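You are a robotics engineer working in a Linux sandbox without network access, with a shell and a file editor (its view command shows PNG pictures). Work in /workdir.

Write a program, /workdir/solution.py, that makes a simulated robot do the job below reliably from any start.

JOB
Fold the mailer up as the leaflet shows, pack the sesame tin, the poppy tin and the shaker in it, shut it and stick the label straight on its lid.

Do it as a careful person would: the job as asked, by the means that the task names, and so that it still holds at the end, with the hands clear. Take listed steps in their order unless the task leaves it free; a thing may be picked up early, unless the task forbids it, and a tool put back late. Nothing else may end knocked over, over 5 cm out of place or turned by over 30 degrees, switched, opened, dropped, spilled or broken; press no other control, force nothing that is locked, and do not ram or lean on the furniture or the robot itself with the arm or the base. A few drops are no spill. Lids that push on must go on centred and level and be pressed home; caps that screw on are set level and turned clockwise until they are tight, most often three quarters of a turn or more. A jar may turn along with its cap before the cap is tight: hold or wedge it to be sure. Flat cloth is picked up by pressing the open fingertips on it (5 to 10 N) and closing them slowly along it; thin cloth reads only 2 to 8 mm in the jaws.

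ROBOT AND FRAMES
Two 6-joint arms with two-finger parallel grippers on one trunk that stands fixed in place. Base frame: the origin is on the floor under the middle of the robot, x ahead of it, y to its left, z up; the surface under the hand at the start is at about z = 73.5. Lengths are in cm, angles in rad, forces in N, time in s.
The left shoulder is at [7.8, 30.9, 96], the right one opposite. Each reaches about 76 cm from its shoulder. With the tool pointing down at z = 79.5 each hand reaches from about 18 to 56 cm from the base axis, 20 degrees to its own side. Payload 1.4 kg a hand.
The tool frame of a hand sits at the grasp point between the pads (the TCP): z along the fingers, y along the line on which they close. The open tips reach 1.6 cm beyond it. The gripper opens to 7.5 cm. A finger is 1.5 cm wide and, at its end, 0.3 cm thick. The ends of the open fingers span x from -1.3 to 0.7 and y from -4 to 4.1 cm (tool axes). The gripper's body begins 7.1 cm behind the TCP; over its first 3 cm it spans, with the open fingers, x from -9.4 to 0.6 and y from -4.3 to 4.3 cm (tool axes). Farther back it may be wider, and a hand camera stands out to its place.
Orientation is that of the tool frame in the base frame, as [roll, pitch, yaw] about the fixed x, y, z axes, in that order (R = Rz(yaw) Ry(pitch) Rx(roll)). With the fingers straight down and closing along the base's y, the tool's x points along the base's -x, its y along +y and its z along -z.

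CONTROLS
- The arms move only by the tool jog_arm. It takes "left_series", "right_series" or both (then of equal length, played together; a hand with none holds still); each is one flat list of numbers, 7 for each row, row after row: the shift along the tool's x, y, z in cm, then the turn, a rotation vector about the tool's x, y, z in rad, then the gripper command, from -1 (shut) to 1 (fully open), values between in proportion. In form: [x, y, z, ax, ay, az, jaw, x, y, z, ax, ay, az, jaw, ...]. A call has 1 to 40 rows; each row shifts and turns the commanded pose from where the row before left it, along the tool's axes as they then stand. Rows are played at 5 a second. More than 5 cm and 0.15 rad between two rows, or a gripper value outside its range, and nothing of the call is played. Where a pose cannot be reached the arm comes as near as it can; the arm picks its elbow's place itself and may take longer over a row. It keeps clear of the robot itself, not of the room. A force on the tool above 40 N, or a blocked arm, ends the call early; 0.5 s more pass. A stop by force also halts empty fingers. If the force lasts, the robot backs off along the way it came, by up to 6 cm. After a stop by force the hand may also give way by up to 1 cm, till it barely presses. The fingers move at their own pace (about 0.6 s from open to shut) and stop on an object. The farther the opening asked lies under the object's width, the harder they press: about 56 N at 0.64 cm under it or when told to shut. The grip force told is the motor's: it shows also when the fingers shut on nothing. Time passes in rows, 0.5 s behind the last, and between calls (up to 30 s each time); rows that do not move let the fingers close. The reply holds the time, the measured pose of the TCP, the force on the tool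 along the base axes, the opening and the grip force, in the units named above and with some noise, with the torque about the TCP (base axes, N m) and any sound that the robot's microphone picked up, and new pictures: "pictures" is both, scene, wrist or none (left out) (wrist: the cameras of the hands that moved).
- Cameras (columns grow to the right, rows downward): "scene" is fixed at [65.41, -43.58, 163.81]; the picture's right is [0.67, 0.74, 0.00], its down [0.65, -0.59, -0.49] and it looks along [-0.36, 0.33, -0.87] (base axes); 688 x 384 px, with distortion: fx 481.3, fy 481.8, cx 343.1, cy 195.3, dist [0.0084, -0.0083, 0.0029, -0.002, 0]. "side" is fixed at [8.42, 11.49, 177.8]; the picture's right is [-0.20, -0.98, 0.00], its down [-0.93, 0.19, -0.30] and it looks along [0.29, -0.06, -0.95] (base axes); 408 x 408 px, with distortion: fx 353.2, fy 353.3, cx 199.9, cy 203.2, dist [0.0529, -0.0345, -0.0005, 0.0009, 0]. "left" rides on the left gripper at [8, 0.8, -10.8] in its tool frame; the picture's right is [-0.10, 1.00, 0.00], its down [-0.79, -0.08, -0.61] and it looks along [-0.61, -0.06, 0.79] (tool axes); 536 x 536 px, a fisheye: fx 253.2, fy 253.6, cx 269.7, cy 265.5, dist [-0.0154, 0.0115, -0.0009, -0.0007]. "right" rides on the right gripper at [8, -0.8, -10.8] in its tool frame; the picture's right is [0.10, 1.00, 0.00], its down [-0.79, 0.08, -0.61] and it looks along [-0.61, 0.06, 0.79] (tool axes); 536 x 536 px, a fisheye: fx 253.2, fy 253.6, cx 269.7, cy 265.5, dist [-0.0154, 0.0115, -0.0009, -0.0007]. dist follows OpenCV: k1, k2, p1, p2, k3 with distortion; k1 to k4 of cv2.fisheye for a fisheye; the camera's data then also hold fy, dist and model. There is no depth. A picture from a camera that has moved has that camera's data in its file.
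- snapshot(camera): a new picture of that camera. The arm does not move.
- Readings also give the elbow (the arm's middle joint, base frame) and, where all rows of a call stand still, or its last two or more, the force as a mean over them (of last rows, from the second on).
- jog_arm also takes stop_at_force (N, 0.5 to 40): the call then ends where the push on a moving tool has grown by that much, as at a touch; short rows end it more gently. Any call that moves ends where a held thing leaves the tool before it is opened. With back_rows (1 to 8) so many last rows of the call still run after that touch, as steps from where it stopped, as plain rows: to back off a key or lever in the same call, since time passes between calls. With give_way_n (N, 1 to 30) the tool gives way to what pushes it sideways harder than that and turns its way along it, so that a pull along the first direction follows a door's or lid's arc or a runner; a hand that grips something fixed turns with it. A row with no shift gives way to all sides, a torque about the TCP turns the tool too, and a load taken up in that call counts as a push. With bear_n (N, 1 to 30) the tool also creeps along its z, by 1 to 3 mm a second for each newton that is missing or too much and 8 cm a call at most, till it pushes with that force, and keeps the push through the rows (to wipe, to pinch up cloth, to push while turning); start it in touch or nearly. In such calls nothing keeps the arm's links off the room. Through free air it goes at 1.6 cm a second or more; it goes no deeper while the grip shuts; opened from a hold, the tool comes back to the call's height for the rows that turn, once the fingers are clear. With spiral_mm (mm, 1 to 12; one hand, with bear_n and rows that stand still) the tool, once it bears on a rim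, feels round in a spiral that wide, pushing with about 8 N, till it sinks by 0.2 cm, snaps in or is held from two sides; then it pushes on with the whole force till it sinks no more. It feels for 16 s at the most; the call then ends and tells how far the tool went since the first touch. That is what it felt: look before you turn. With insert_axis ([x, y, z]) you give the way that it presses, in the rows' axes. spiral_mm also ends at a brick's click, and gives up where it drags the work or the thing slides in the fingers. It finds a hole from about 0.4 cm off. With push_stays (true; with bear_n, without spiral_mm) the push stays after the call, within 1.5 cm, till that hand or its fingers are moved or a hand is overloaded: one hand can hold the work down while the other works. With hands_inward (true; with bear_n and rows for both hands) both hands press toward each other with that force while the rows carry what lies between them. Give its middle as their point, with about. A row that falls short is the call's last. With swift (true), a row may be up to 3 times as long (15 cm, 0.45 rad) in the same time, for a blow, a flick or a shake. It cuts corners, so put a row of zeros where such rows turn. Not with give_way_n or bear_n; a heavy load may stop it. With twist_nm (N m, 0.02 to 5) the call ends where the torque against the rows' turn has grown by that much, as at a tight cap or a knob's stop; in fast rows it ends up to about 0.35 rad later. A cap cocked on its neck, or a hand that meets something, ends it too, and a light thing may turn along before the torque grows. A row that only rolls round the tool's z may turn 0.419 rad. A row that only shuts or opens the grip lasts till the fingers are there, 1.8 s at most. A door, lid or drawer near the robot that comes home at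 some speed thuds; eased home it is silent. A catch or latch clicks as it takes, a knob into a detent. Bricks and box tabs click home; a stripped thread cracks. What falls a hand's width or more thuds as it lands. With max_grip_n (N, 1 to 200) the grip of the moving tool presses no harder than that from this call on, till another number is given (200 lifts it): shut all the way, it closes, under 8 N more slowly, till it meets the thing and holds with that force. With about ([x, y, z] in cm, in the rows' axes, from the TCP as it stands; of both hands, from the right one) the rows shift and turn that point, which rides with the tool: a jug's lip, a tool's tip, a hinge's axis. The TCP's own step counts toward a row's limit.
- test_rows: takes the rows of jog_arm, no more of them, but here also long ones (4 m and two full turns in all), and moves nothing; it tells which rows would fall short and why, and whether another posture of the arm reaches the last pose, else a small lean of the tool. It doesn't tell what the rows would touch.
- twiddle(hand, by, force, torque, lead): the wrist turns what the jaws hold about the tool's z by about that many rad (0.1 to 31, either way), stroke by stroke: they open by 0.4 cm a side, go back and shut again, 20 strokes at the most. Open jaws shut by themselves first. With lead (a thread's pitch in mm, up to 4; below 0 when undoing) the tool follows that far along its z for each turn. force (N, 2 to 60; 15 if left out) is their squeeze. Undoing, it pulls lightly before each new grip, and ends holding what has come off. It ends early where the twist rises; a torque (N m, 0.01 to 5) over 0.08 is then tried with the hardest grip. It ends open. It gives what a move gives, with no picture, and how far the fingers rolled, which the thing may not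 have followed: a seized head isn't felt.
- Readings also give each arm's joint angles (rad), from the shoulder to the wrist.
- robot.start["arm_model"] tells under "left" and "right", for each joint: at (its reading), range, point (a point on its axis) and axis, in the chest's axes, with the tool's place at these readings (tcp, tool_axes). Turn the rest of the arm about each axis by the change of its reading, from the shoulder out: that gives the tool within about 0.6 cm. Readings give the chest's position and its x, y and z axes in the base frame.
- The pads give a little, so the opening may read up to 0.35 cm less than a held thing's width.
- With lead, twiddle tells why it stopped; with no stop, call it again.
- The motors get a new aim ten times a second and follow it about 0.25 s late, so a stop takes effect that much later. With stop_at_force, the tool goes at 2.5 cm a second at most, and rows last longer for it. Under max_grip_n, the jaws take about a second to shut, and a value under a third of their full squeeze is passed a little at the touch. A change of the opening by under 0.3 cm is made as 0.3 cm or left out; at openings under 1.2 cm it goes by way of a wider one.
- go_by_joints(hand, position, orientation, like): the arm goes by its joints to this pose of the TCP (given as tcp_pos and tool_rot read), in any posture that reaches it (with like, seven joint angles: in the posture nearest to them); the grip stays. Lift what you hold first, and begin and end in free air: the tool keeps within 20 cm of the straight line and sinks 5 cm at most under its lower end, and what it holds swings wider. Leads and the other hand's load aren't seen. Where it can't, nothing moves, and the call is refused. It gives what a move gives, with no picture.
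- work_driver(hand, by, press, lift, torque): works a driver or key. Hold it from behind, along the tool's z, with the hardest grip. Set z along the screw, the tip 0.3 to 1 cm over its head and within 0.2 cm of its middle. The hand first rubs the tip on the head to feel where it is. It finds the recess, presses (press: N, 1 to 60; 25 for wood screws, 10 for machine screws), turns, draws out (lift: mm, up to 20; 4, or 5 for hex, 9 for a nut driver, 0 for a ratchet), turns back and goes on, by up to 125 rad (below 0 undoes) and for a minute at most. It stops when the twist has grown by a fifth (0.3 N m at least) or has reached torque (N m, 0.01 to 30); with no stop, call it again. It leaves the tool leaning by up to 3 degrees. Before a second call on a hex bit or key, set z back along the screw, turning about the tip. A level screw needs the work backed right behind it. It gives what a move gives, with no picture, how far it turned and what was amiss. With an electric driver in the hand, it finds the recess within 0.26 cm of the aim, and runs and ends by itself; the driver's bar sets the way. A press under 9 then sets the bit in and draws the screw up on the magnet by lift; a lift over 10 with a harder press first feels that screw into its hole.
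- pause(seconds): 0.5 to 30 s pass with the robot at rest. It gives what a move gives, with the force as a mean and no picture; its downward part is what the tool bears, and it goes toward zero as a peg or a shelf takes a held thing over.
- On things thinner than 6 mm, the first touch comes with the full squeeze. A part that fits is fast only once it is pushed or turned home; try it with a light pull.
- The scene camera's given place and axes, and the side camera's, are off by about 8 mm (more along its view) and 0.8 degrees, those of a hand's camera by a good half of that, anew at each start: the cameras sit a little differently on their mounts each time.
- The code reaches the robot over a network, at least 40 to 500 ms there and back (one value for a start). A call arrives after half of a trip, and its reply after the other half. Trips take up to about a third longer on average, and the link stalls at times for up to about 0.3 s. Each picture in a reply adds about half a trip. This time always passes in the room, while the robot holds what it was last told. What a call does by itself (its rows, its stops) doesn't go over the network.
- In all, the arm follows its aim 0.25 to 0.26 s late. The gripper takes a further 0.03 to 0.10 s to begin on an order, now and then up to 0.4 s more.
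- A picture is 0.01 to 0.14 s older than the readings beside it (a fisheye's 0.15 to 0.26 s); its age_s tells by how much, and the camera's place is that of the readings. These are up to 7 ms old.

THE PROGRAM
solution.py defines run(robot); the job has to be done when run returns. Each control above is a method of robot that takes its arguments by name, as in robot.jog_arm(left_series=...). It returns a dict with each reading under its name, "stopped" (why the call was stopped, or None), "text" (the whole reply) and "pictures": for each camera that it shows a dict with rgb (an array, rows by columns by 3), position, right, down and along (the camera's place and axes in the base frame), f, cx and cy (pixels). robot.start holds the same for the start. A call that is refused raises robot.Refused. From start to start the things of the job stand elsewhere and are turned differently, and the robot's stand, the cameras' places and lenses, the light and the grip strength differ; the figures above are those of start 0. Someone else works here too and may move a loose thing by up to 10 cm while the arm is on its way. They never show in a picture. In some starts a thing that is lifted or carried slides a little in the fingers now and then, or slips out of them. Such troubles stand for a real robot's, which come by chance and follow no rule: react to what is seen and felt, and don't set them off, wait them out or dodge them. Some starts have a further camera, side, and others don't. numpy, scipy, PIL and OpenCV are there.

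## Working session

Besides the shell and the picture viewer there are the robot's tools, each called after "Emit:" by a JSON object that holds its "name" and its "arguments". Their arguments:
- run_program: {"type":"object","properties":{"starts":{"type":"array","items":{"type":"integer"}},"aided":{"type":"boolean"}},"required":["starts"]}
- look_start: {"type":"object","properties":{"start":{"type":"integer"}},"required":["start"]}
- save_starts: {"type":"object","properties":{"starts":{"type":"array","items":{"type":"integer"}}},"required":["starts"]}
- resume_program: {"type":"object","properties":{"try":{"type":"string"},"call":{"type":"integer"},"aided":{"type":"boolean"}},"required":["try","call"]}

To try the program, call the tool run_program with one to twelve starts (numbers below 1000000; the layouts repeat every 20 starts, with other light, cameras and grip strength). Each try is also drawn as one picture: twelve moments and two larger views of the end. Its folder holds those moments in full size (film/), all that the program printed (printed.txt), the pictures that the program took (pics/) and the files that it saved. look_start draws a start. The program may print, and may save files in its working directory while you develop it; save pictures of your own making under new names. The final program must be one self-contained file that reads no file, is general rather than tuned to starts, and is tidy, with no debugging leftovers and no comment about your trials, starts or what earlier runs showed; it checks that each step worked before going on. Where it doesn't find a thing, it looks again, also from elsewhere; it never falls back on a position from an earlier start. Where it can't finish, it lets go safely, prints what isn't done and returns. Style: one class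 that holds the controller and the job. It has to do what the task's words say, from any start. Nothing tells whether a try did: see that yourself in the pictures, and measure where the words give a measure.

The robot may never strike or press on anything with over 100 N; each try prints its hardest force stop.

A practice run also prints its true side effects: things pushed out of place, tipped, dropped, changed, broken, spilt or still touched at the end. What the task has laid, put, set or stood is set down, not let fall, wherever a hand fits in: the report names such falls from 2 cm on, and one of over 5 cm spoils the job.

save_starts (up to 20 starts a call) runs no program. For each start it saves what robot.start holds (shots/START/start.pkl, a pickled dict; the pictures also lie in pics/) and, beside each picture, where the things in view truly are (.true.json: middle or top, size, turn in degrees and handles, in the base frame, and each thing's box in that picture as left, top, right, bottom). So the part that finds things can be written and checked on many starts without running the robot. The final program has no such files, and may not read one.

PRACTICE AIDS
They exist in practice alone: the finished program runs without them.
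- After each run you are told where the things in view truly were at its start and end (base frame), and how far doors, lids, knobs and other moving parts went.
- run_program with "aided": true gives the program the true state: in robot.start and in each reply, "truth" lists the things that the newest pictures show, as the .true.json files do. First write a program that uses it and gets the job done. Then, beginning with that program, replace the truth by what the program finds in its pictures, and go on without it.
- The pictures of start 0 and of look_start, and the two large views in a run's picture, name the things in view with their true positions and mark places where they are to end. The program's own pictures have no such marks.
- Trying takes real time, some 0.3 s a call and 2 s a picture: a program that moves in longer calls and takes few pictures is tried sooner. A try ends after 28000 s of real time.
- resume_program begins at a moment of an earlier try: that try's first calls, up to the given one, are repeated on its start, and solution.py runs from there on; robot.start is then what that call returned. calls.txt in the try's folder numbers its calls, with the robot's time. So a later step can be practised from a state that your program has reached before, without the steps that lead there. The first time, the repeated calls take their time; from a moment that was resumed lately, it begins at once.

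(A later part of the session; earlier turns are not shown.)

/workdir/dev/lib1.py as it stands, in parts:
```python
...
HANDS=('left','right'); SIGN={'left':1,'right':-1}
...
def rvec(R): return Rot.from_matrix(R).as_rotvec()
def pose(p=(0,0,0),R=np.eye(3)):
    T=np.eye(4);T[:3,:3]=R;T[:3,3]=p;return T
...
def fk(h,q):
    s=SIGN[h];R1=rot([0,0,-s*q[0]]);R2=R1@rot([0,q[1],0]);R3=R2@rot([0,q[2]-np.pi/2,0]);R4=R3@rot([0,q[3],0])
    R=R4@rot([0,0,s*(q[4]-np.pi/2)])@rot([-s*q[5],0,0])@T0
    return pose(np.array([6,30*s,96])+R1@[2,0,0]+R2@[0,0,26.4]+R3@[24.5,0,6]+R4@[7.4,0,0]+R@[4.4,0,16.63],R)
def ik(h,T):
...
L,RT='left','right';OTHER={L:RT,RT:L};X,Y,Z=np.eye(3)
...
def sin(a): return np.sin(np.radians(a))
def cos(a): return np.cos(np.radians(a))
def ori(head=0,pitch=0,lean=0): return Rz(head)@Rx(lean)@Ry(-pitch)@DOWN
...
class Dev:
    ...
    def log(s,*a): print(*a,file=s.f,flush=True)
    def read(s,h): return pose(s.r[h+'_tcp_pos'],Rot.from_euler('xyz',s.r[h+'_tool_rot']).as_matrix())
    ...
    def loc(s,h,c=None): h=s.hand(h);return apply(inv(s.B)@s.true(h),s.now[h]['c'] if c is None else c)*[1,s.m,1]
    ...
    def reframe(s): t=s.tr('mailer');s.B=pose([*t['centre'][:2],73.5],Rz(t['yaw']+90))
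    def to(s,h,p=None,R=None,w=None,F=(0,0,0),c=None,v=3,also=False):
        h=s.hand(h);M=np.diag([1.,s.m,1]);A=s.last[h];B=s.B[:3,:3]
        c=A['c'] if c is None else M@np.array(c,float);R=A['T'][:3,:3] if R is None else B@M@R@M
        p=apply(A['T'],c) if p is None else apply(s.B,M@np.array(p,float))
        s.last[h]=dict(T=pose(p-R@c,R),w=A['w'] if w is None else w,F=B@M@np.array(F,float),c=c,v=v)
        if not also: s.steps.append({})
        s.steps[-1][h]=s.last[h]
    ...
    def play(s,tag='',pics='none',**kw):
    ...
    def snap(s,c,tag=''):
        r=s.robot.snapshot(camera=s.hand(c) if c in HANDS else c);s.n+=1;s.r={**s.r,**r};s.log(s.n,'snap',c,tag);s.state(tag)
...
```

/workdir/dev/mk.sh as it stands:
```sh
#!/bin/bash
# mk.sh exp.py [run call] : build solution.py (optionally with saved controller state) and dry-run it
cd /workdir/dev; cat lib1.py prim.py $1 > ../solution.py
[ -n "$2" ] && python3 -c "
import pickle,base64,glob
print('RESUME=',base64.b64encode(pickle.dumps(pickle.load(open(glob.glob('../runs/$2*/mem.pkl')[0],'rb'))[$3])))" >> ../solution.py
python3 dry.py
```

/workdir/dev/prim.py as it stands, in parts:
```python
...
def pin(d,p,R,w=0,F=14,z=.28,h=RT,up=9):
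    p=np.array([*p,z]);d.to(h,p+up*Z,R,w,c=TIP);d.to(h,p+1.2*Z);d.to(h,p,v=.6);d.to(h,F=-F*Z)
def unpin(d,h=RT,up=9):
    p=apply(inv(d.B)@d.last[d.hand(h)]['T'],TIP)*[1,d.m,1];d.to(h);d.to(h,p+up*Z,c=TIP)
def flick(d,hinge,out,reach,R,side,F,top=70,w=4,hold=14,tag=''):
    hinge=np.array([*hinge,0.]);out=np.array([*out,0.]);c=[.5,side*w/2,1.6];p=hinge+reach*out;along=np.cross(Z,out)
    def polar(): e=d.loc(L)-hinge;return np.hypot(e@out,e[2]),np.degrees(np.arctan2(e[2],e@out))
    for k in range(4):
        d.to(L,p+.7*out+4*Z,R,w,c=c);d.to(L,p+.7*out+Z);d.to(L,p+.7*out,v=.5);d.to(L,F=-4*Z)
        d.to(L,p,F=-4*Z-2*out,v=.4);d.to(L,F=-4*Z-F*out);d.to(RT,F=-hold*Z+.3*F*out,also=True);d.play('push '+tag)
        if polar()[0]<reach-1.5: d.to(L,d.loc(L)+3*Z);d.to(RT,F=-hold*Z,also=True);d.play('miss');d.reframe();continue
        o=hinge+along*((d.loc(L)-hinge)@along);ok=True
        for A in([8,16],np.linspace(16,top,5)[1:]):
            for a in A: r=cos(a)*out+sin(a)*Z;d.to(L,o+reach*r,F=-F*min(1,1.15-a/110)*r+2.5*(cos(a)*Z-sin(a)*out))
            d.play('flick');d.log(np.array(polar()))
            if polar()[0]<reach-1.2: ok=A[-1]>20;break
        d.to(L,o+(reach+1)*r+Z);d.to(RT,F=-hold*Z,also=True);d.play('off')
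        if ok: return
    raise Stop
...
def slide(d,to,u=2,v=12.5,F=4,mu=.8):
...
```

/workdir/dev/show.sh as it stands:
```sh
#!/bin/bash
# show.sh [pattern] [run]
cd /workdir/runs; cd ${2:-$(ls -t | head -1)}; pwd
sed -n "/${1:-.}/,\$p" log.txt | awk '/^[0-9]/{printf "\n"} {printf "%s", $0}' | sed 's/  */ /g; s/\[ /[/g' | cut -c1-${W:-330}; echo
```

```bash
cd /workdir/dev; ./show.sh
```

```text
/workdir/runs/017_start16

3 press t 23 l [1.5 12.5 0.4] e [-0.5 0. 0.2] F [1 -1 7] w 0.0 r [1.7 -12.7 0.5] e [-0.3 -0.2 0.2] F [-1 1 9] w 0.0 
4 drag t 25 l [1.4 12.9 0.4] e [-0.6 0.4 0.1] F [-5 0 5] w 0.0 r [1.1 -13. 0.5] e [-0.9 -0.5 0.2] F [-3 -2 4] w 0.0 M=[32.4,-0.4,73.7]0/0
5 drag t 26 l [1.6 12.7 0.4] e [-0.4 0.2 0.1] F [-1 2 5] w 0.0 r [1.2 -12.9 0.5] e [-0.8 -0.4 0.2] F [-4 -3 5] w 0.0 M=[32.5,-0.4,73.6]0/0
6 drag t 27 l [1.7 12.8 0.4] e [-0.3 0.3 0.1] F [4 -2 3] w 0.0 r [1.2 -13. 0.5] e [-0.8 -0.5 0.2] F [-1 1 4] w 0.0 
7 up t 28 l [1.9 12.7 9.2] e [-0.1 0.2 -0. ] F [-3 0 -3] w 0.0 r [1.8 -12.7 9.2] e [-0.2 -0.2 -0.1] F [0 -1 -4] w 0.0 M=[32.5,-0.4,73.7]0/0
8 pin t 34 l [15. 22. 13.9] e [-0. -0. -0.1] F [-3 1 -1] w 0.0 r [13.1 -3.9 0.4] e [-0.4 0.1 0.1] F [-2 -1 18] w 0.0 
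9 push wing t 37 l [18.3 14.8 -0. ] e [-0.4 0.1 -0. ] F [-1 11 4] w 4.0 r [13. -3.7 0.4] e [-0.5 0.3 0.1] F [-4 -4 19] w 0.0 M=[32.6,-0.4,73.7]0/0
10 flick t 38 l [18.4 14.6 1.6] e [0. 0.1 0.3] F [2 10 -1] w 4.0 LLW=19[5.1 18.5]
11 flick t 40 l [16.9 9. 4.1] e [-1.4 -2.4 -0.6] F [-3 2 0] w 4.0 LLW=6[4.2 100.2]
12 off t 41 l [18.3 11.7 6.5] e [-0. -0.1 -0.1] F [0 0 -2] w 4.0 r [13.2 -4. 0.4] e [-0.3 0. 0.1] F [-1 -1 18] w 0.0 
13 pin t 45 r [-2.3 -7.3 0.5] e [-0.3 -0.3 0.2] F [-2 -2 24] w 0.0 M=[32.6,-0.4,73.6]0/0
14 pinch t 50 l [18. 11.9 1.9] e [-0.3 0.1 -0.4] F [1 0 0] w 0.0 LLW=5
15 swing t 52 l [12.7 12. 10.5] e [-0.3 0.1 -0. ] F [8 1 -4] w 0.0 
16 swing t 54 left hand SHORT: row 7 (row 7: joint 4 at its end (1 is at the shoulder); short by 0.9 cm LIMIT left [0.3 0.5 2.9 -1.7 1.1 0.1] l [5.9 12. 12.3] e [0.2 0.1 -0.6] F [1 0 -1] w 0.0 
17 free t 58 l [12.1 16.2 11.6] e [-0.2 -0.1 -0.2] F [3 -1 -5] w 3.0 
18 t 61 l [1.8 19.9 11.8] e [-0.2 -0.1 -0.2] F [2 -1 0] w 3.0 r [-2. -7.1 9.3] e [0.1 -0.1 -0. ] F [1 1 0] w 0.0 M=[32.6,-0.4,73.7]0/0
19 press t 64 l [-0.3 12.5 0.4] e [-0.3 -0. 0.1] F [1 0 8] w 0.0 r [-0.3 -12.9 0.4] e [-0.3 -0.4 0.2] F [0 0 8] w 0.0 M=[32.6,-0.4,73.6]0/0
20 drag t 66 l [-0.3 12.9 0.4] e [-0.3 0.4 0.1] F [-4 1 3] w 0.0 r [-0.8 -13. 0.5] e [-0.8 -0.5 0.2] F [-4 -2 4] w 0.0 M=[37.0,-0.1,73.6]1/0
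21 drag t 67 l [-0.2 12.2 0.4] e [-0.2 -0.3 0.1] F [1 2 3] w 0.0 r [-0.4 -12.7 0.5] e [-0.4 -0.2 0.2] F [-2 0 3] w 0.0 M=[37.2,0.0,73.6]1/0
22 drag t 68 l [-0. 12.6 0.3] e [-0. 0.1 0. ] F [-2 -1 4] w 0.0 r [-0.3 -12.7 0.5] e [-0.3 -0.2 0.2] F [0 2 4] w 0.0 M=[37.2,0.0,73.7]1/0
23 up t 69 l [-0.2 12.7 9.3] e [-0.2 0.2 0. ] F [2 -1 -4] w 0.0 r [-0.1 -12.5 9.2] e [-0.1 -0. -0. ] F [-1 0 -2] w 0.0 
24 over t 75 l [-11.3 4.3 6.6] e [-0.3 0.3 -0.4] F [2 0 4] w 0.0 r [3.1 -5.1 0.4] e [-0.4 -0.1 0.1] F [-2 -2 19] w 0.0 M=[37.2,0.0,73.6]1/0
25 push front t 77 l [-10.3 4.7 0.2] e [1.1 1.7 0.2] F [-8 4 4] w 4.0 r [3.3 -4.8 0.4] e [-0.2 0.2 0.1] F [1 -1 22] w 0.0 M=[37.8,0.2,73.6]-2/0
26 flick t 78 l [-7. 5.5 2.8] e [4.1 0.8 1.2] F [0 -1 0] w 4.0 M=[37.9,0.2,73.6]-2/0[3.2 63.6]
27 off t 79 l [-12.2 5. 2.6] e [-0. 0.3 -0.2] F [1 0 -2] w 4.0 r [3.3 -4.9 0.4] e [-0.2 0.1 0.1] F [-4 -2 22] w 0.0 
28 push front t 81 l [-7.1 4. 0.5] e [4.3 1. 0.5] F [2 -2 2] w 4.0 r [3.3 -4.8 0.4] e [-0.2 0.2 0.1] F [2 -1 19] w 0.0 
29 miss t 82 l [-7.2 3.9 3.5] e [-0.1 -0.2 -0. ] F [-2 -1 -5] w 4.0 r [3.4 -5. 0.4] e [-0.1 0. 0.1] F [-4 -3 20] w 0.0 
30 push front t 85 l [-10.2 4.5 0.2] e [1.2 1.5 0.2] F [-8 2 4] w 4.0 r [3.1 -4.7 0.4] e [0.1 0.3 0.1] F [-4 -4 22] w 0.0 M=[38.6,0.5,73.6]-6/0
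31 flick t 86 l [-7.1 5.2 3. ] e [4.1 0.7 1.4] F [2 0 -5] w 4.0 [3.4 64. ]
32 off t 87 l [-12.3 4.9 2.8] e [-0.1 0.4 -0. ] F [5 -4 -3] w 4.0 r [3.2 -4.7 0.4] e [0.1 0.3 0.2] F [1 -1 18] w 0.0 
33 push front t 89 l [-6.9 4.1 1.1] e [4.5 1.1 1.1] F [-2 2 3] w 4.0 r [3.2 -4.7 0.4] e [0.1 0.3 0.1] F [-3 -6 22] w 0.0 
34 miss t 90 l [-6.9 4.1 4.1] e [0.1 -0. 0. ] F [2 -3 -4] w 4.0 r [3.2 -4.8 0.4] e [0.1 0.3 0.1] F [-3 -3 20] w 0.0 
```

```bash
cd /workdir/dev; python3 - <<'E'
s=open('prim.py').read()
a=s.index('def flick');b=s.index('def arc')
s=s[:a]+'''def flick(d,hinge,out,reach,R,side,F,A=(7,16,28,42,56,70),w=4,hold=14,tag='',tries=3):
    out=np.array([*out,0.]);c=[.5,side*w/2,1.6];p=np.array([*hinge,0.])+reach*out
    for k in range(tries):
        d.to(L,p+.8*out+5*Z,R,w,c=c);d.to(L,p+.8*out+Z);d.to(L,p+.8*out,v=.5);d.to(L,F=-4*Z)
        d.to(L,p,F=-5*Z-2*out,v=.4);d.to(L,F=-5*Z-F*out);d.to(RT,F=-hold*Z+.4*F*out,also=True);d.play('push '+tag)
        q=d.loc(L);o=q-reach*out
        if (q-p)@out<-1.5: d.to(L,q+3*Z);d.to(RT,F=-hold*Z,also=True);d.play('miss');d.reframe();continue
        for a in A: r=cos(a)*out+sin(a)*Z;d.to(L,o+reach*r,F=-F*r+2*(cos(a)*Z-sin(a)*out))
        d.play('flick');e=d.loc(L)-o;rr=np.hypot(e@out,e[2]);d.log(np.array([rr,np.degrees(np.arctan2(e[2],e@out))]))
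        d.to(L,o+(reach+1)*r+Z);d.to(RT,F=-hold*Z,also=True);d.play('off');d.reframe()
        if rr>reach-.5: return True
'''+s[b:]
open('prim.py','w').write(s)
E
cat > e3.py <<'E'
def job(d):
    slide(d,(39,5,0));d.snap(RT)
    d.to(L,[-11,4,7],ori(-90,10,10));pin(d,(8,-1),ori(0,22),w=7);d.play('pin');d.reframe()
    flick(d,(-5.65,3),(-1,0),5.75,ori(-90,10,10),-1,9,hold=16,tag='front')
    for d.m in(1,-1):
        if d.m>0: unpin(d)
        else: unpin(d,L)
        d.to(L,[5,20,11],ori(0,15));pin(d,(14,0),ori(10,30),w=7);d.play('pin','wrist')
        flick(d,(18.7,9.73),(0,1),4.97,ori(0,25,-10),1,8,tag='wing',tries=2)
        d.to(L,[8,20,11],ori(0,15));unpin(d);pin(d,(4,0),ori(10,15),w=7);d.play('pin')
        flick(d,(7.5,10.48),(0,1),5.3,ori(0,8,-10),1,7,tag='ear',tries=2)
        d.to(L,[5,20,10]);flick(d,(0,17),(0,1),6,ori(0,3,-10),1,8,tag='side',tries=2)
E
./mk.sh e3.py 012 2
```

```text
10 push front finger-cam:0.3 body-cam:0.4
11 flick finger-cam:0.3 body-cam:0.6 wrist-wrist:0.7
12 off finger-cam:0.5 wrist-wrist:0.9
13 pin finger-finger:1.3 finger-cam:0.5 body-body:0.7 body-cam:0.3 wrist-wrist:0.9
15 flick finger-finger:0.6
16 off finger-finger:0.5
19 flick finger-finger:1.1
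26 flick finger-finger:0.6
27 off finger-finger:0.5
30 flick finger-finger:1.1
calls 32 time 83
```

```bash
cd /workdir/dev; sed -i 's/pin(d,(8,-1),ori(0,22),w=7)/pin(d,(8.5,0),ori(55,20),w=6.5)/; s/pin(d,(14,0),ori(10,30)/pin(d,(14,-3),ori(10,30)/; s/pin(d,(4,0),ori(10,15)/pin(d,(4,-2),ori(10,15)/; s/if d.m>0: unpin(d)/if d.m>0: d.to(L,[-8,16,10]);unpin(d)/; s/else: unpin(d,L)/else: unpin(d,L,12)/' e3.py; ./mk.sh e3.py 012 2
```

```text
calls 32 time 84
```

Emit:
{"name": "resume_program", "arguments": {"try": "012_start16", "call": 2, "aided": true}}

```text
start 16: the program ran to its end; ended at 132 s after 50 calls; force stops 1, the hardest at 40 N; side effects: gift box is still touched; picture: runs/018_start16/film.png
truly, at the start (base frame, cm): mailer middle [28.3, -1.7, 73.6], turned -89.0 degrees; sesame tin middle [66.3, 25.2, 74.7], turned -146.0 degrees; mailer inside top [28.7, -1.7, 73.8], turned -89.0 degrees; poppy tin middle [54.9, 18.0, 74.7], turned -46.0 degrees; shaker middle [45.6, 27.9, 75.2], turned 151.0 degrees; label middle [48.3, -29.9, 81.0], turned -102.0 degrees; mailer left inner wall middle [27.8, 18.5, 73.6], turned to 0.0 degrees (shut 90.0, open 0.0); mailer left wall top middle [27.9, 15.3, 73.6], turned to 0.0 degrees (shut 90.0, open 0.0); mailer left back ear middle [36.4, 11.5, 73.6], turned to 0.0 degrees (shut 90.0, open 0.0); mailer left outer wall middle [28.0, 12.1, 73.6], turned to 0.0 degrees (shut 90.0, open 0.0); mailer left lid wing middle [45.0, 10.5, 73.6], turned to 0.0 degrees (shut 90.0, open 0.0); mailer right outer wall middle [28.6, -15.4, 73.6], turned to 0.0 degrees (shut 90.0, open 0.0); mailer right front ear middle [20.2, -14.9, 73.6], turned to -0.0 degrees (shut 90.0, open 0.0);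 mailer front wall middle [19.8, -1.9, 73.6], turned to -0.0 degrees (shut 90.0, open 0.0); mailer right wall top middle [28.7, -18.7, 73.6], turned to 0.0 degrees (shut 90.0, open 0.0); mailer left front ear middle [19.6, 11.1, 73.6], turned to -0.0 degrees (shut 90.0, open 0.0)
truly, at the end (base frame, cm): mailer middle [36.8, 5.2, 73.6], turned -98.0 degrees; sesame tin middle [66.3, 25.2, 74.7], turned -146.0 degrees; mailer inside top [37.1, 5.1, 73.8], turned -98.0 degrees; poppy tin middle [54.1, 37.3, 74.7], turned -22.0 degrees; shaker middle [47.3, 41.2, 75.2], turned 170.0 degrees; label middle [48.3, -29.9, 81.0], turned -102.0 degrees; mailer back wall middle [45.2, 4.0, 73.7], turned to 0.1 degrees (shut 90.0, open 0.0); mailer right wall top middle [34.4, -11.7, 73.7], turned to 0.2 degrees (shut 90.0, open 0.0); mailer right inner wall middle [34.0, -14.8, 73.7], turned to 0.2 degrees (shut 90.0, open 0.0); mailer right outer wall middle [34.9, -8.5, 73.7], turned to 0.4 degrees (shut 90.0, open 0.0); mailer left back ear middle [46.8, 16.4, 75.2], turned to 37.1 degrees (shut 90.0, open 0.0); mailer left outer wall middle [38.6, 18.8, 73.7], turned to 0.3 degrees (shut 90.0, open 0.0); mailer front wall middle [28.3, 6.3, 73.7], turned to 0.9 degrees (shut 90.0, open 0.0); mailer right front ear middle [26.6, -6.5, 73.7], turned to 0.0 degrees (shut 90.0, open 0.0); mailer lid middle [53.5, 2.9, 73.7], turned to -0.1 degrees (shut 90.0, open 0.0); mailer right back ear middle [43.3, -8.8, 73.7], turned to 0.8 degrees (shut 90.0, open 0.0)
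truly, parts that move: mailer left inner wall turns from 90 (shut) to 0 (open) degrees: 0 at the start, -0.1 to 24.7 on the way, 6.3 at the end; mailer left wall top turns from 90 (shut) to 0 (open) degrees: 0 at the start, 0 to 16.2 on the way, 0.8 at the end; mailer left back ear turns from 90 (shut) to 0 (open) degrees: 0 at the start, 0 to 78.8 on the way, 37.1 at the end; mailer left outer wall turns from 90 (shut) to 0 (open) degrees: 0 at the start, 0 to 0.3 on the way, 0.3 at the end; mailer left lid wing turns from 90 (shut) to 0 (open) degrees: 0 at the start, 0 to 80.6 on the way, 38.4 at the end; mailer right outer wall turns from 90 (shut) to 0 (open) degrees: 0 at the start, 0 to 0.4 on the way, 0.4 at the end; mailer right front ear turns from 90 (shut) to 0 (open) degrees: -0 at the start, -0 to -0 on the way, 0 at the end; mailer front wall turns from 90 (shut) to 0 (open) degrees: -0 at the start, -0 to 1 on the way, 0.9 at the end
```

```bash
cd /workdir/dev; ./show.sh "^9 "
```

```text
/workdir/runs/018_start16

9 pin t 34 l [-11.3 4.4 6.8] e [-0.3 0.4 -0.2] F [2 -2 0] w 0.0 r [7.9 0.1 0.4] e [-0.6 0.1 0.2] F [-6 -6 17] w 6.5 M=[36.4,3.5,73.6]0/0
10 push front t 37 l [-11.2 4.1 0.2] e [0.2 1.1 0.2] F [-10 4 6] w 4.0 r [7.9 0.2 0.4] e [-0.6 0.2 0.1] F [4 2 20] w 6.5 M=[36.5,3.6,73.7]0/0
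11 flick t 39 l [-6.2 5.1 5.2] e [1.1 0.9 -0.4] F [-4 3 2] w 4.0 M=[36.5,3.7,73.6]0/0[5.1 80.7]
12 off t 40 l [-7.8 4.2 7.6] e [-0.1 0. 0. ] F [1 0 -2] w 4.0 r [8. 0. 0.4] e [-0.5 0. 0.2] F [0 1 19] w 6.5 
13 push front t 42 l [-10.9 4. 0.2] e [0.5 1. 0.2] F [-9 2 -2] w 4.0 r [8. 0. 0.5] e [-0.4 0.2 0.2] F [4 3 21] w 6.5 M=[36.7,3.8,73.7]-1/0
14 flick t 43 stopped in row 2 (right hand): the force on the tool passed its limit at 40 N (the reading l [-11.4 4. 0.3] e [-4.4 0.1 -5.3] F [-1 1 1] w 4.0 FW=1 M=[37.2,4.1,73.7]-3/0 RBE=1[6.2 1.2]
15 off t 44 stopped in row 3 (left hand): the arm was blocked (arm near the other arm); the commanded l [-7.8 3.5 5.8] e [-0.3 -0.5 -1.8] F [1 0 1] w 4.0 r [8.9 0.3 1. ] e [0.2 0.2 0.1] F [1 0 1] w 6.5 M=[37.2,4.1,73.6]-3/0
16 pin t 52 l [4.8 20.1 10.8] e [-0.2 0.1 -0.2] F [-2 0 0] w 4.0 r [13.4 -3. 0.5] e [-0.6 -0. 0.2] F [-1 -1 22] w 7.1 M=[37.3,4.2,73.7]-3/0
17 push wing t 56 l [18.1 15.1 -0.2] e [-0.6 0.4 -0.2] F [-9 12 7] w 4.1 r [13.2 -2.8 0.5] e [-0.8 0.2 0.2] F [-7 -8 18] w 7.1 M=[37.4,4.2,73.7]-3/0
18 flick t 58 l [15.6 8.8 2.5] e [-2.5 -3.1 -2. ] F [4 -2 -2] w 4.0 LLW=4[3. 117.]
19 off t 59 l [18.2 12.2 6.4] e [0.1 -0. -0.1] F [12 -4 -1] w 4.0 r [13.4 -3. 0.5] e [-0.6 -0. 0.2] F [-2 1 20] w 7.1 
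20 push wing t 62 l [18.5 14.9 -0.1] e [-0.2 0.2 -0.1] F [6 8 5] w 4.0 r [13.1 -2.9 0.5] e [-0.7 0.2 0.2] F [-7 -6 19] w 7.1 
21 flick t 63 l [17.7 10.7 3.2] e [-0.8 -0.9 -1.3] F [11 0 0] w 4.0 LLW=81[3.5 76.8]
22 off t 64 l [18.2 12.3 5.9] e [-0.3 0.3 -0.6] F [-4 0 -2] w 4.0 r [13.2 -3.2 0.5] e [-0.6 -0.1 0.2] F [-4 -3 20] w 7.1 LLW=38
23 pin t 69 l [7.7 20.1 10.7] e [-0.3 0.1 -0.3] F [2 0 0] w 4.0 r [3.1 -2.3 0.5] e [-0.9 -0.3 0.2] F [-2 -2 18] w 7.0 M=[37.4,4.2,73.6]-3/0
24 push ear t 72 l [7.1 15.9 -0.1] e [-0.4 0.1 -0.1] F [6 7 3] w 4.0 r [3.1 -2.3 0.5] e [-0.9 -0.3 0.2] F [3 0 16] w 7.0 
25 flick t 74 l [5.9 10.9 3.6] e [-1.2 -1.5 -1.3] F [-2 -1 -1] w 4.0 LBE=10[3.7 85.3]
26 off t 75 l [7. 13.2 6.3] e [-0. 0.5 -0.6] F [-7 1 -2] w 4.0 r [3.2 -2.4 0.4] e [-0.8 -0.4 0.2] F [-2 -4 20] w 7.0 
27 push ear t 77 l [7.2 15.6 -0.1] e [-0.3 -0.2 -0.1] F [-2 10 6] w 4.0 r [3. -2.3 0.5] e [-1. -0.3 0.2] F [-4 -8 19] w 7.0 
28 flick t 79 l [6.7 11.5 3.4] e [-0.5 -0.6 -1.4] F [-8 3 0] w 4.0 LBE=79[3.8 70.9]
29 off t 80 l [7.2 13.2 6. ] e [0. 0.8 -0.8] F [-1 0 -1] w 4.0 r [3.1 -2.4 0.5] e [-0.9 -0.4 0.2] F [-2 -3 19] w 7.0 LBE=37
30 push side t 84 l [0. 23.1 -0.2] e [0. 0.1 -0.2] F [1 9 14] w 4.0 r [3.1 -2.3 0.5] e [-0.9 -0.3 0.2] F [1 -2 16] w 7.0 M=[37.4,4.1,73.6]-3/0
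31 flick t 85 l [0.2 21.7 3.7] e [0.2 2.6 -1.7] F [3 8 3] w 4.0 LIW=25 LWT=16[6.1 40.1]
32 off t 86 l [0.2 21.1 6.1] e [0.2 1.7 -1.3] F [6 -1 -3] w 4.0 r [3.1 -2.4 0.5] e [-0.9 -0.4 0.2] F [-3 -3 19] w 7.0 LIW=6 LWT=1
33 pin t 92 l [13.8 3.5 0.4] e [-0.2 0.5 0.1] F [-4 1 21] w 7.0 r [4.5 -20.5 10.8] e [-0.5 -0.5 -0.2] F [2 0 0] w 7.1 M=[37.4,4.1,73.7]-3/0
34 push wing t 96 l [13.8 3.3 0.4] e [-0.2 0.3 0.1] F [-5 5 18] w 7.0 r [17.8 -14. 0.1] e [-0.9 0.7 0.1] F [-2 -8 6] w 4.0 M=[37.4,4.2,73.7]-3/0
35 flick t 98 r [14.4 -8.5 1.9] e [-3.3 2.3 -2.8] F [1 2 1] w 4.0 RLW=2[1.9 107. ]
36 off t 99 l [13.9 3.6 0.4] e [-0.1 0.6 0.1] F [-5 1 19] w 7.0 r [17.1 -11.1 6.1] e [-0.6 -0. -0.6] F [1 1 -2] w 4.0 
37 push wing t 101 l [13.8 3.3 0.4] e [-0.2 0.4 0.1] F [-3 4 19] w 7.0 r [17.3 -14.1 0.1] e [-1.4 0.6 0.1] F [-2 -8 7] w 4.0 M=[37.4,4.3,73.7]-3/0
38 flick t 103 r [16.4 -12.1 2.8] e [-0.9 -1.3 -1.9] F [-3 -7 2] w 4.0 RLW=54[4.1 42.7]
39 off t 104 l [13.9 3.5 0.3] e [-0.1 0.6 0. ] F [-6 2 22] w 7.0 r [16.7 -11.8 6.1] e [-0.7 -0.6 -0.6] F [-4 -2 -2] w 4.0 RLW=26
40 pin t 109 l [3.9 2.4 0.3] e [-0.1 0.4 0.1] F [0 -1 17] w 7.0 r [7.4 -20.2 10.7] e [-0.6 -0.2 -0.3] F [2 1 0] w 4.0 M=[37.4,4.3,73.6]-3/0
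41 push ear t 112 l [3.9 2.4 0.4] e [-0.1 0.4 0.1] F [-3 3 17] w 7.0 r [6.4 -15.3 0.1] e [-1.1 0.5 0.1] F [4 -5 4] w 4.0 RBE=0
42 flick t 114 r [4.6 -10.4 3.8] e [-1.8 1.4 -1.2] F [-3 -1 0] w 4.0 RBE=1[3.8 83.5]
43 off t 115 l [3.9 2.6 0.3] e [-0.1 0.6 0.1] F [-1 0 17] w 7.0 r [6. -12.4 6.6] e [-0.4 -0.2 -0.4] F [6 4 -2] w 4.0 
44 push ear t 117 l [3.9 2.4 0.3] e [-0.1 0.4 0.1] F [2 -1 16] w 7.0 r [6.2 -15.3 0.1] e [-1.3 0.5 0.1] F [4 -5 2] w 4.0 M=[37.4,4.4,73.6]-3/0 RBE=0
45 flick t 119 r [4.4 -10.4 4. ] e [-1.9 1.4 -1.1] F [-2 -2 2] w 4.0 RBE=1[3.9 83.8]
46 off t 120 l [3.9 2.6 0.3] e [-0.1 0.6 0. ] F [-1 -1 18] w 7.0 r [5.8 -12.3 6.9] e [-0.4 -0.1 -0.2] F [1 1 -2] w 4.0 
47 push side t 124 l [3.9 2.4 0.3] e [-0.1 0.5 0.1] F [-4 4 19] w 7.0 r [-1.2 -22.5 0.1] e [-1.2 0.5 0.1] F [0 -7 4] w 4.0 M=[37.3,4.5,73.6]-4/0
48 flick t 125 r [-2.4 -17.1 5.2] e [-1.3 1.4 -0.5] F [-2 -1 0] w 4.0 M=[36.9,4.9,73.6]-6/0[5.2 82.9]
49 off t 126 l [3.8 2.7 0.2] e [-0.2 0.8 -0. ] F [-4 -1 21] w 7.0 r [-1.7 -19. 7.5] e [-0.5 -0.1 -0.1] F [0 1 -2] w 4.0 
50 push side t 129 l [4.1 2.3 0.3] e [-0.3 0.7 0. ] F [1 2 15] w 7.0 r [-1.3 -22.5 0.1] e [-1.3 0.5 0.1] F [-5 -7 3] w 4.0 M=[36.9,5.0,73.6]-7/0
51 flick t 131 r [-2.5 -17.4 5.4] e [-1.2 1.1 -0.4] F [-7 -2 0] w 4.0 M=[36.8,5.2,73.6]-8/0[5.3 80.2]
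52 off t 132 l [4.1 2.5 0.3] e [-0.3 0.9 -0. ] F [-1 0 19] w 7.0 r [-1.8 -19. 7.6] e [-0.5 -0.1 -0.1] F [5 3 -3] w 4.0 
```

```bash
cd /workdir/dev; cat > kp.py <<'E'
from lib1 import *
import glob
np.set_printoptions(precision=2,suppress=True,linewidth=200)
im=np.full((600,1500,3),255,np.uint8)
for hi,h in enumerate(HANDS):
    E=[];Tq=[]
    for f in sorted(glob.glob('../runs/01[2-8]*/keep.pkl')):
        for k in pickle.load(open(f,'rb')):
            r=k[2]
            if r['stopped'] or 'reach' in r['text']: continue
            T=pose(r[h+'_tcp_pos'],Rot.from_euler('xyz',r[h+'_tool_rot']).as_matrix());q,m=ik(h,T);qc,m2=ik(h,k[3][h])
            if min(m,m2)<.05: continue
            J=np.array([np.r_[(fk(h,q+e*1e-4)[:3,3]-T[:3,3])*100,rvec(fk(h,q+e*1e-4)[:3,:3]@T[:3,:3].T)*1e4] for e in np.eye(6)])
            E.append(qc-q);Tq.append(-J@np.r_[r[h+'_wrist_force'],r[h+'_ft_torque']])
    E=np.array(E);Tq=np.array(Tq)
    for j in range(6):
        c=np.polyfit(E[:,j],Tq[:,j],1);print(h,j+1,c,np.std(np.polyval(c,E[:,j])-Tq[:,j]).round(2),'range',E[:,j].min().round(3),E[:,j].max().round(3))
        s=110/np.abs(E[:,j]).max();o=(125+250*j,150+300*hi);cv2.line(im,(o[0]-110,o[1]+110),(o[0]+110,o[1]-110),(0,200,0));cv2.drawMarker(im,o,(0,0,0),0,200)
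        for e,t in zip(E[:,j],Tq[:,j]): cv2.circle(im,(int(o[0]+e*s),int(o[1]-t/KP[j]*s)),1,(0,0,255),-1)
cv2.imwrite('v.png',im)
E
python3 kp.py
```

```text
left 1 [56.09 -0.04] 0.95 range -0.034 0.084
left 2 [61.83 -0.08] 0.92 range -0.038 0.124
left 3 [11.47  0.24] 1.82 range -0.051 0.033
left 4 [ 7.51 -0.17] 0.91 range -0.152 0.089
left 5 [ 9.82 -0.11] 0.32 range -0.239 0.179
left 6 [ 8.24 -0.03] 0.14 range -0.068 0.094
right 1 [77.38  0.02] 0.39 range -0.013 0.045
right 2 [81.02 -0.32] 0.62 range -0.015 0.13
right 3 [75.31  0.2 ] 0.9 range -0.028 0.062
right 4 [14.   -0.05] 0.53 range -0.207 0.082
right 5 [10.36  0.05] 0.15 range -0.119 0.052
right 6 [10.68 -0.02] 0.08 range -0.032 0.039
```

View /workdir/dev/v.png

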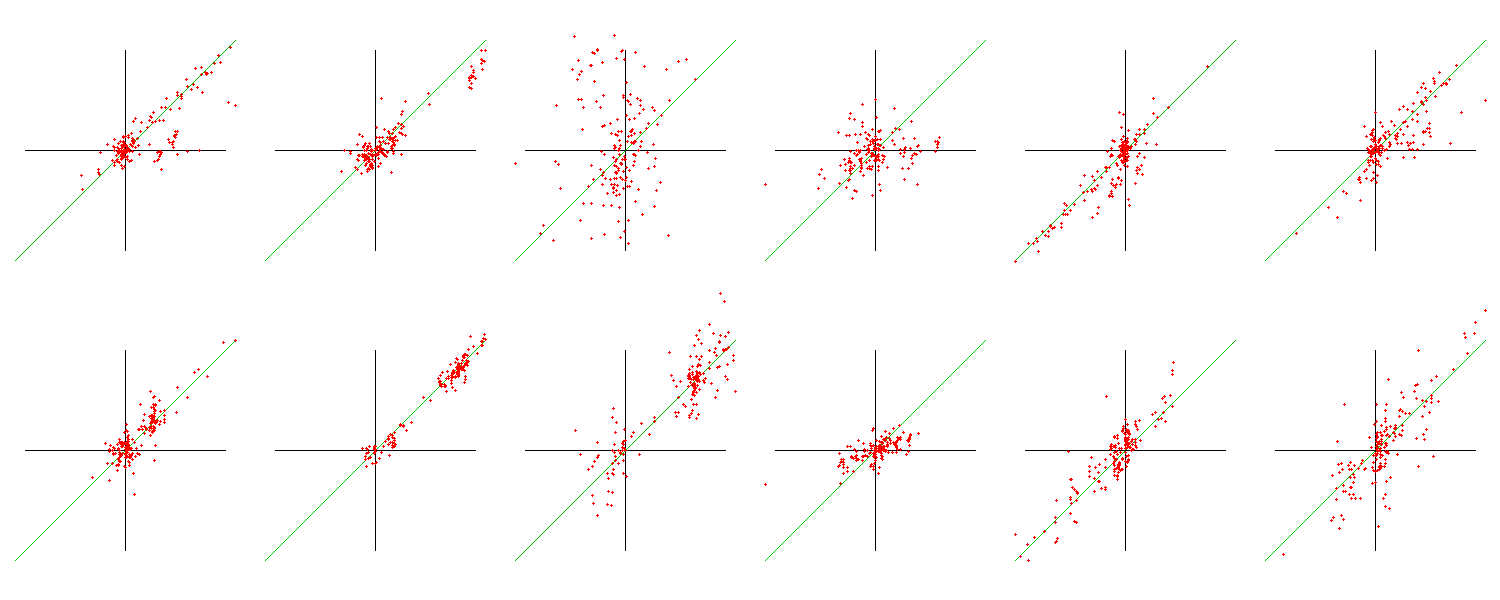

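```bash
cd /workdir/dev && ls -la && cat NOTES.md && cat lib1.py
```

```text
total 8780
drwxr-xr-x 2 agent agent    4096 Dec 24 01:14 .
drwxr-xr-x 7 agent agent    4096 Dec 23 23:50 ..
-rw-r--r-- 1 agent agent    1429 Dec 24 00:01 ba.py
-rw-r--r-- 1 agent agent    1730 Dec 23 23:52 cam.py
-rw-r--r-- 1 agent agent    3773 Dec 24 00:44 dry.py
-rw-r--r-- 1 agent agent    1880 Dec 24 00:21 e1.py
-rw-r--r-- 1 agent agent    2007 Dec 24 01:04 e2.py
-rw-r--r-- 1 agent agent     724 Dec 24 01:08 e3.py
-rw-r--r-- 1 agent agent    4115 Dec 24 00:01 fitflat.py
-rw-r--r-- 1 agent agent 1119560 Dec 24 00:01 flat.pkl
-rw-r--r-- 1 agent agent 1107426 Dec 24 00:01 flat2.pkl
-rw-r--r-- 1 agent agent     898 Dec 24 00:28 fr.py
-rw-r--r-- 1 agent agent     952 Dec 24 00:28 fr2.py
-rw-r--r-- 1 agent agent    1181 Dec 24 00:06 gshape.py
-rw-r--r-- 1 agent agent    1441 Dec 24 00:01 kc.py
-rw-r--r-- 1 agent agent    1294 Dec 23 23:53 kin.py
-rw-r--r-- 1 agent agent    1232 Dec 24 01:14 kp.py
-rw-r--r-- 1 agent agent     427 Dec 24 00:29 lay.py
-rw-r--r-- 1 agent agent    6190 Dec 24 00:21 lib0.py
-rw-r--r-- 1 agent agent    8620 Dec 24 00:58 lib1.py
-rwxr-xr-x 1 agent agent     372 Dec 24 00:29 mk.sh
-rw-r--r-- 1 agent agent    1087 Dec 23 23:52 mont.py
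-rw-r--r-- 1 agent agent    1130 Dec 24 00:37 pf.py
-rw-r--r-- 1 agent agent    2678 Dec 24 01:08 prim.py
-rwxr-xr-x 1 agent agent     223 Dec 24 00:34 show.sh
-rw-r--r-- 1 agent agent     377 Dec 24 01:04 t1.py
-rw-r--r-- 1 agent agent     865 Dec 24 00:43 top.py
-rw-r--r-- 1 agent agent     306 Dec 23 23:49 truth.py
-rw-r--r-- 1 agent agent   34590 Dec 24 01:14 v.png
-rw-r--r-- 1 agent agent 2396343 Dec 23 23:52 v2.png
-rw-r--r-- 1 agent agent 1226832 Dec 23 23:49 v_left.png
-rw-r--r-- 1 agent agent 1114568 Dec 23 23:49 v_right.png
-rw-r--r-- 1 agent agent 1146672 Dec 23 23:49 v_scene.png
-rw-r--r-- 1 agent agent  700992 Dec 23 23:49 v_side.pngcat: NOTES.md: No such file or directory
```

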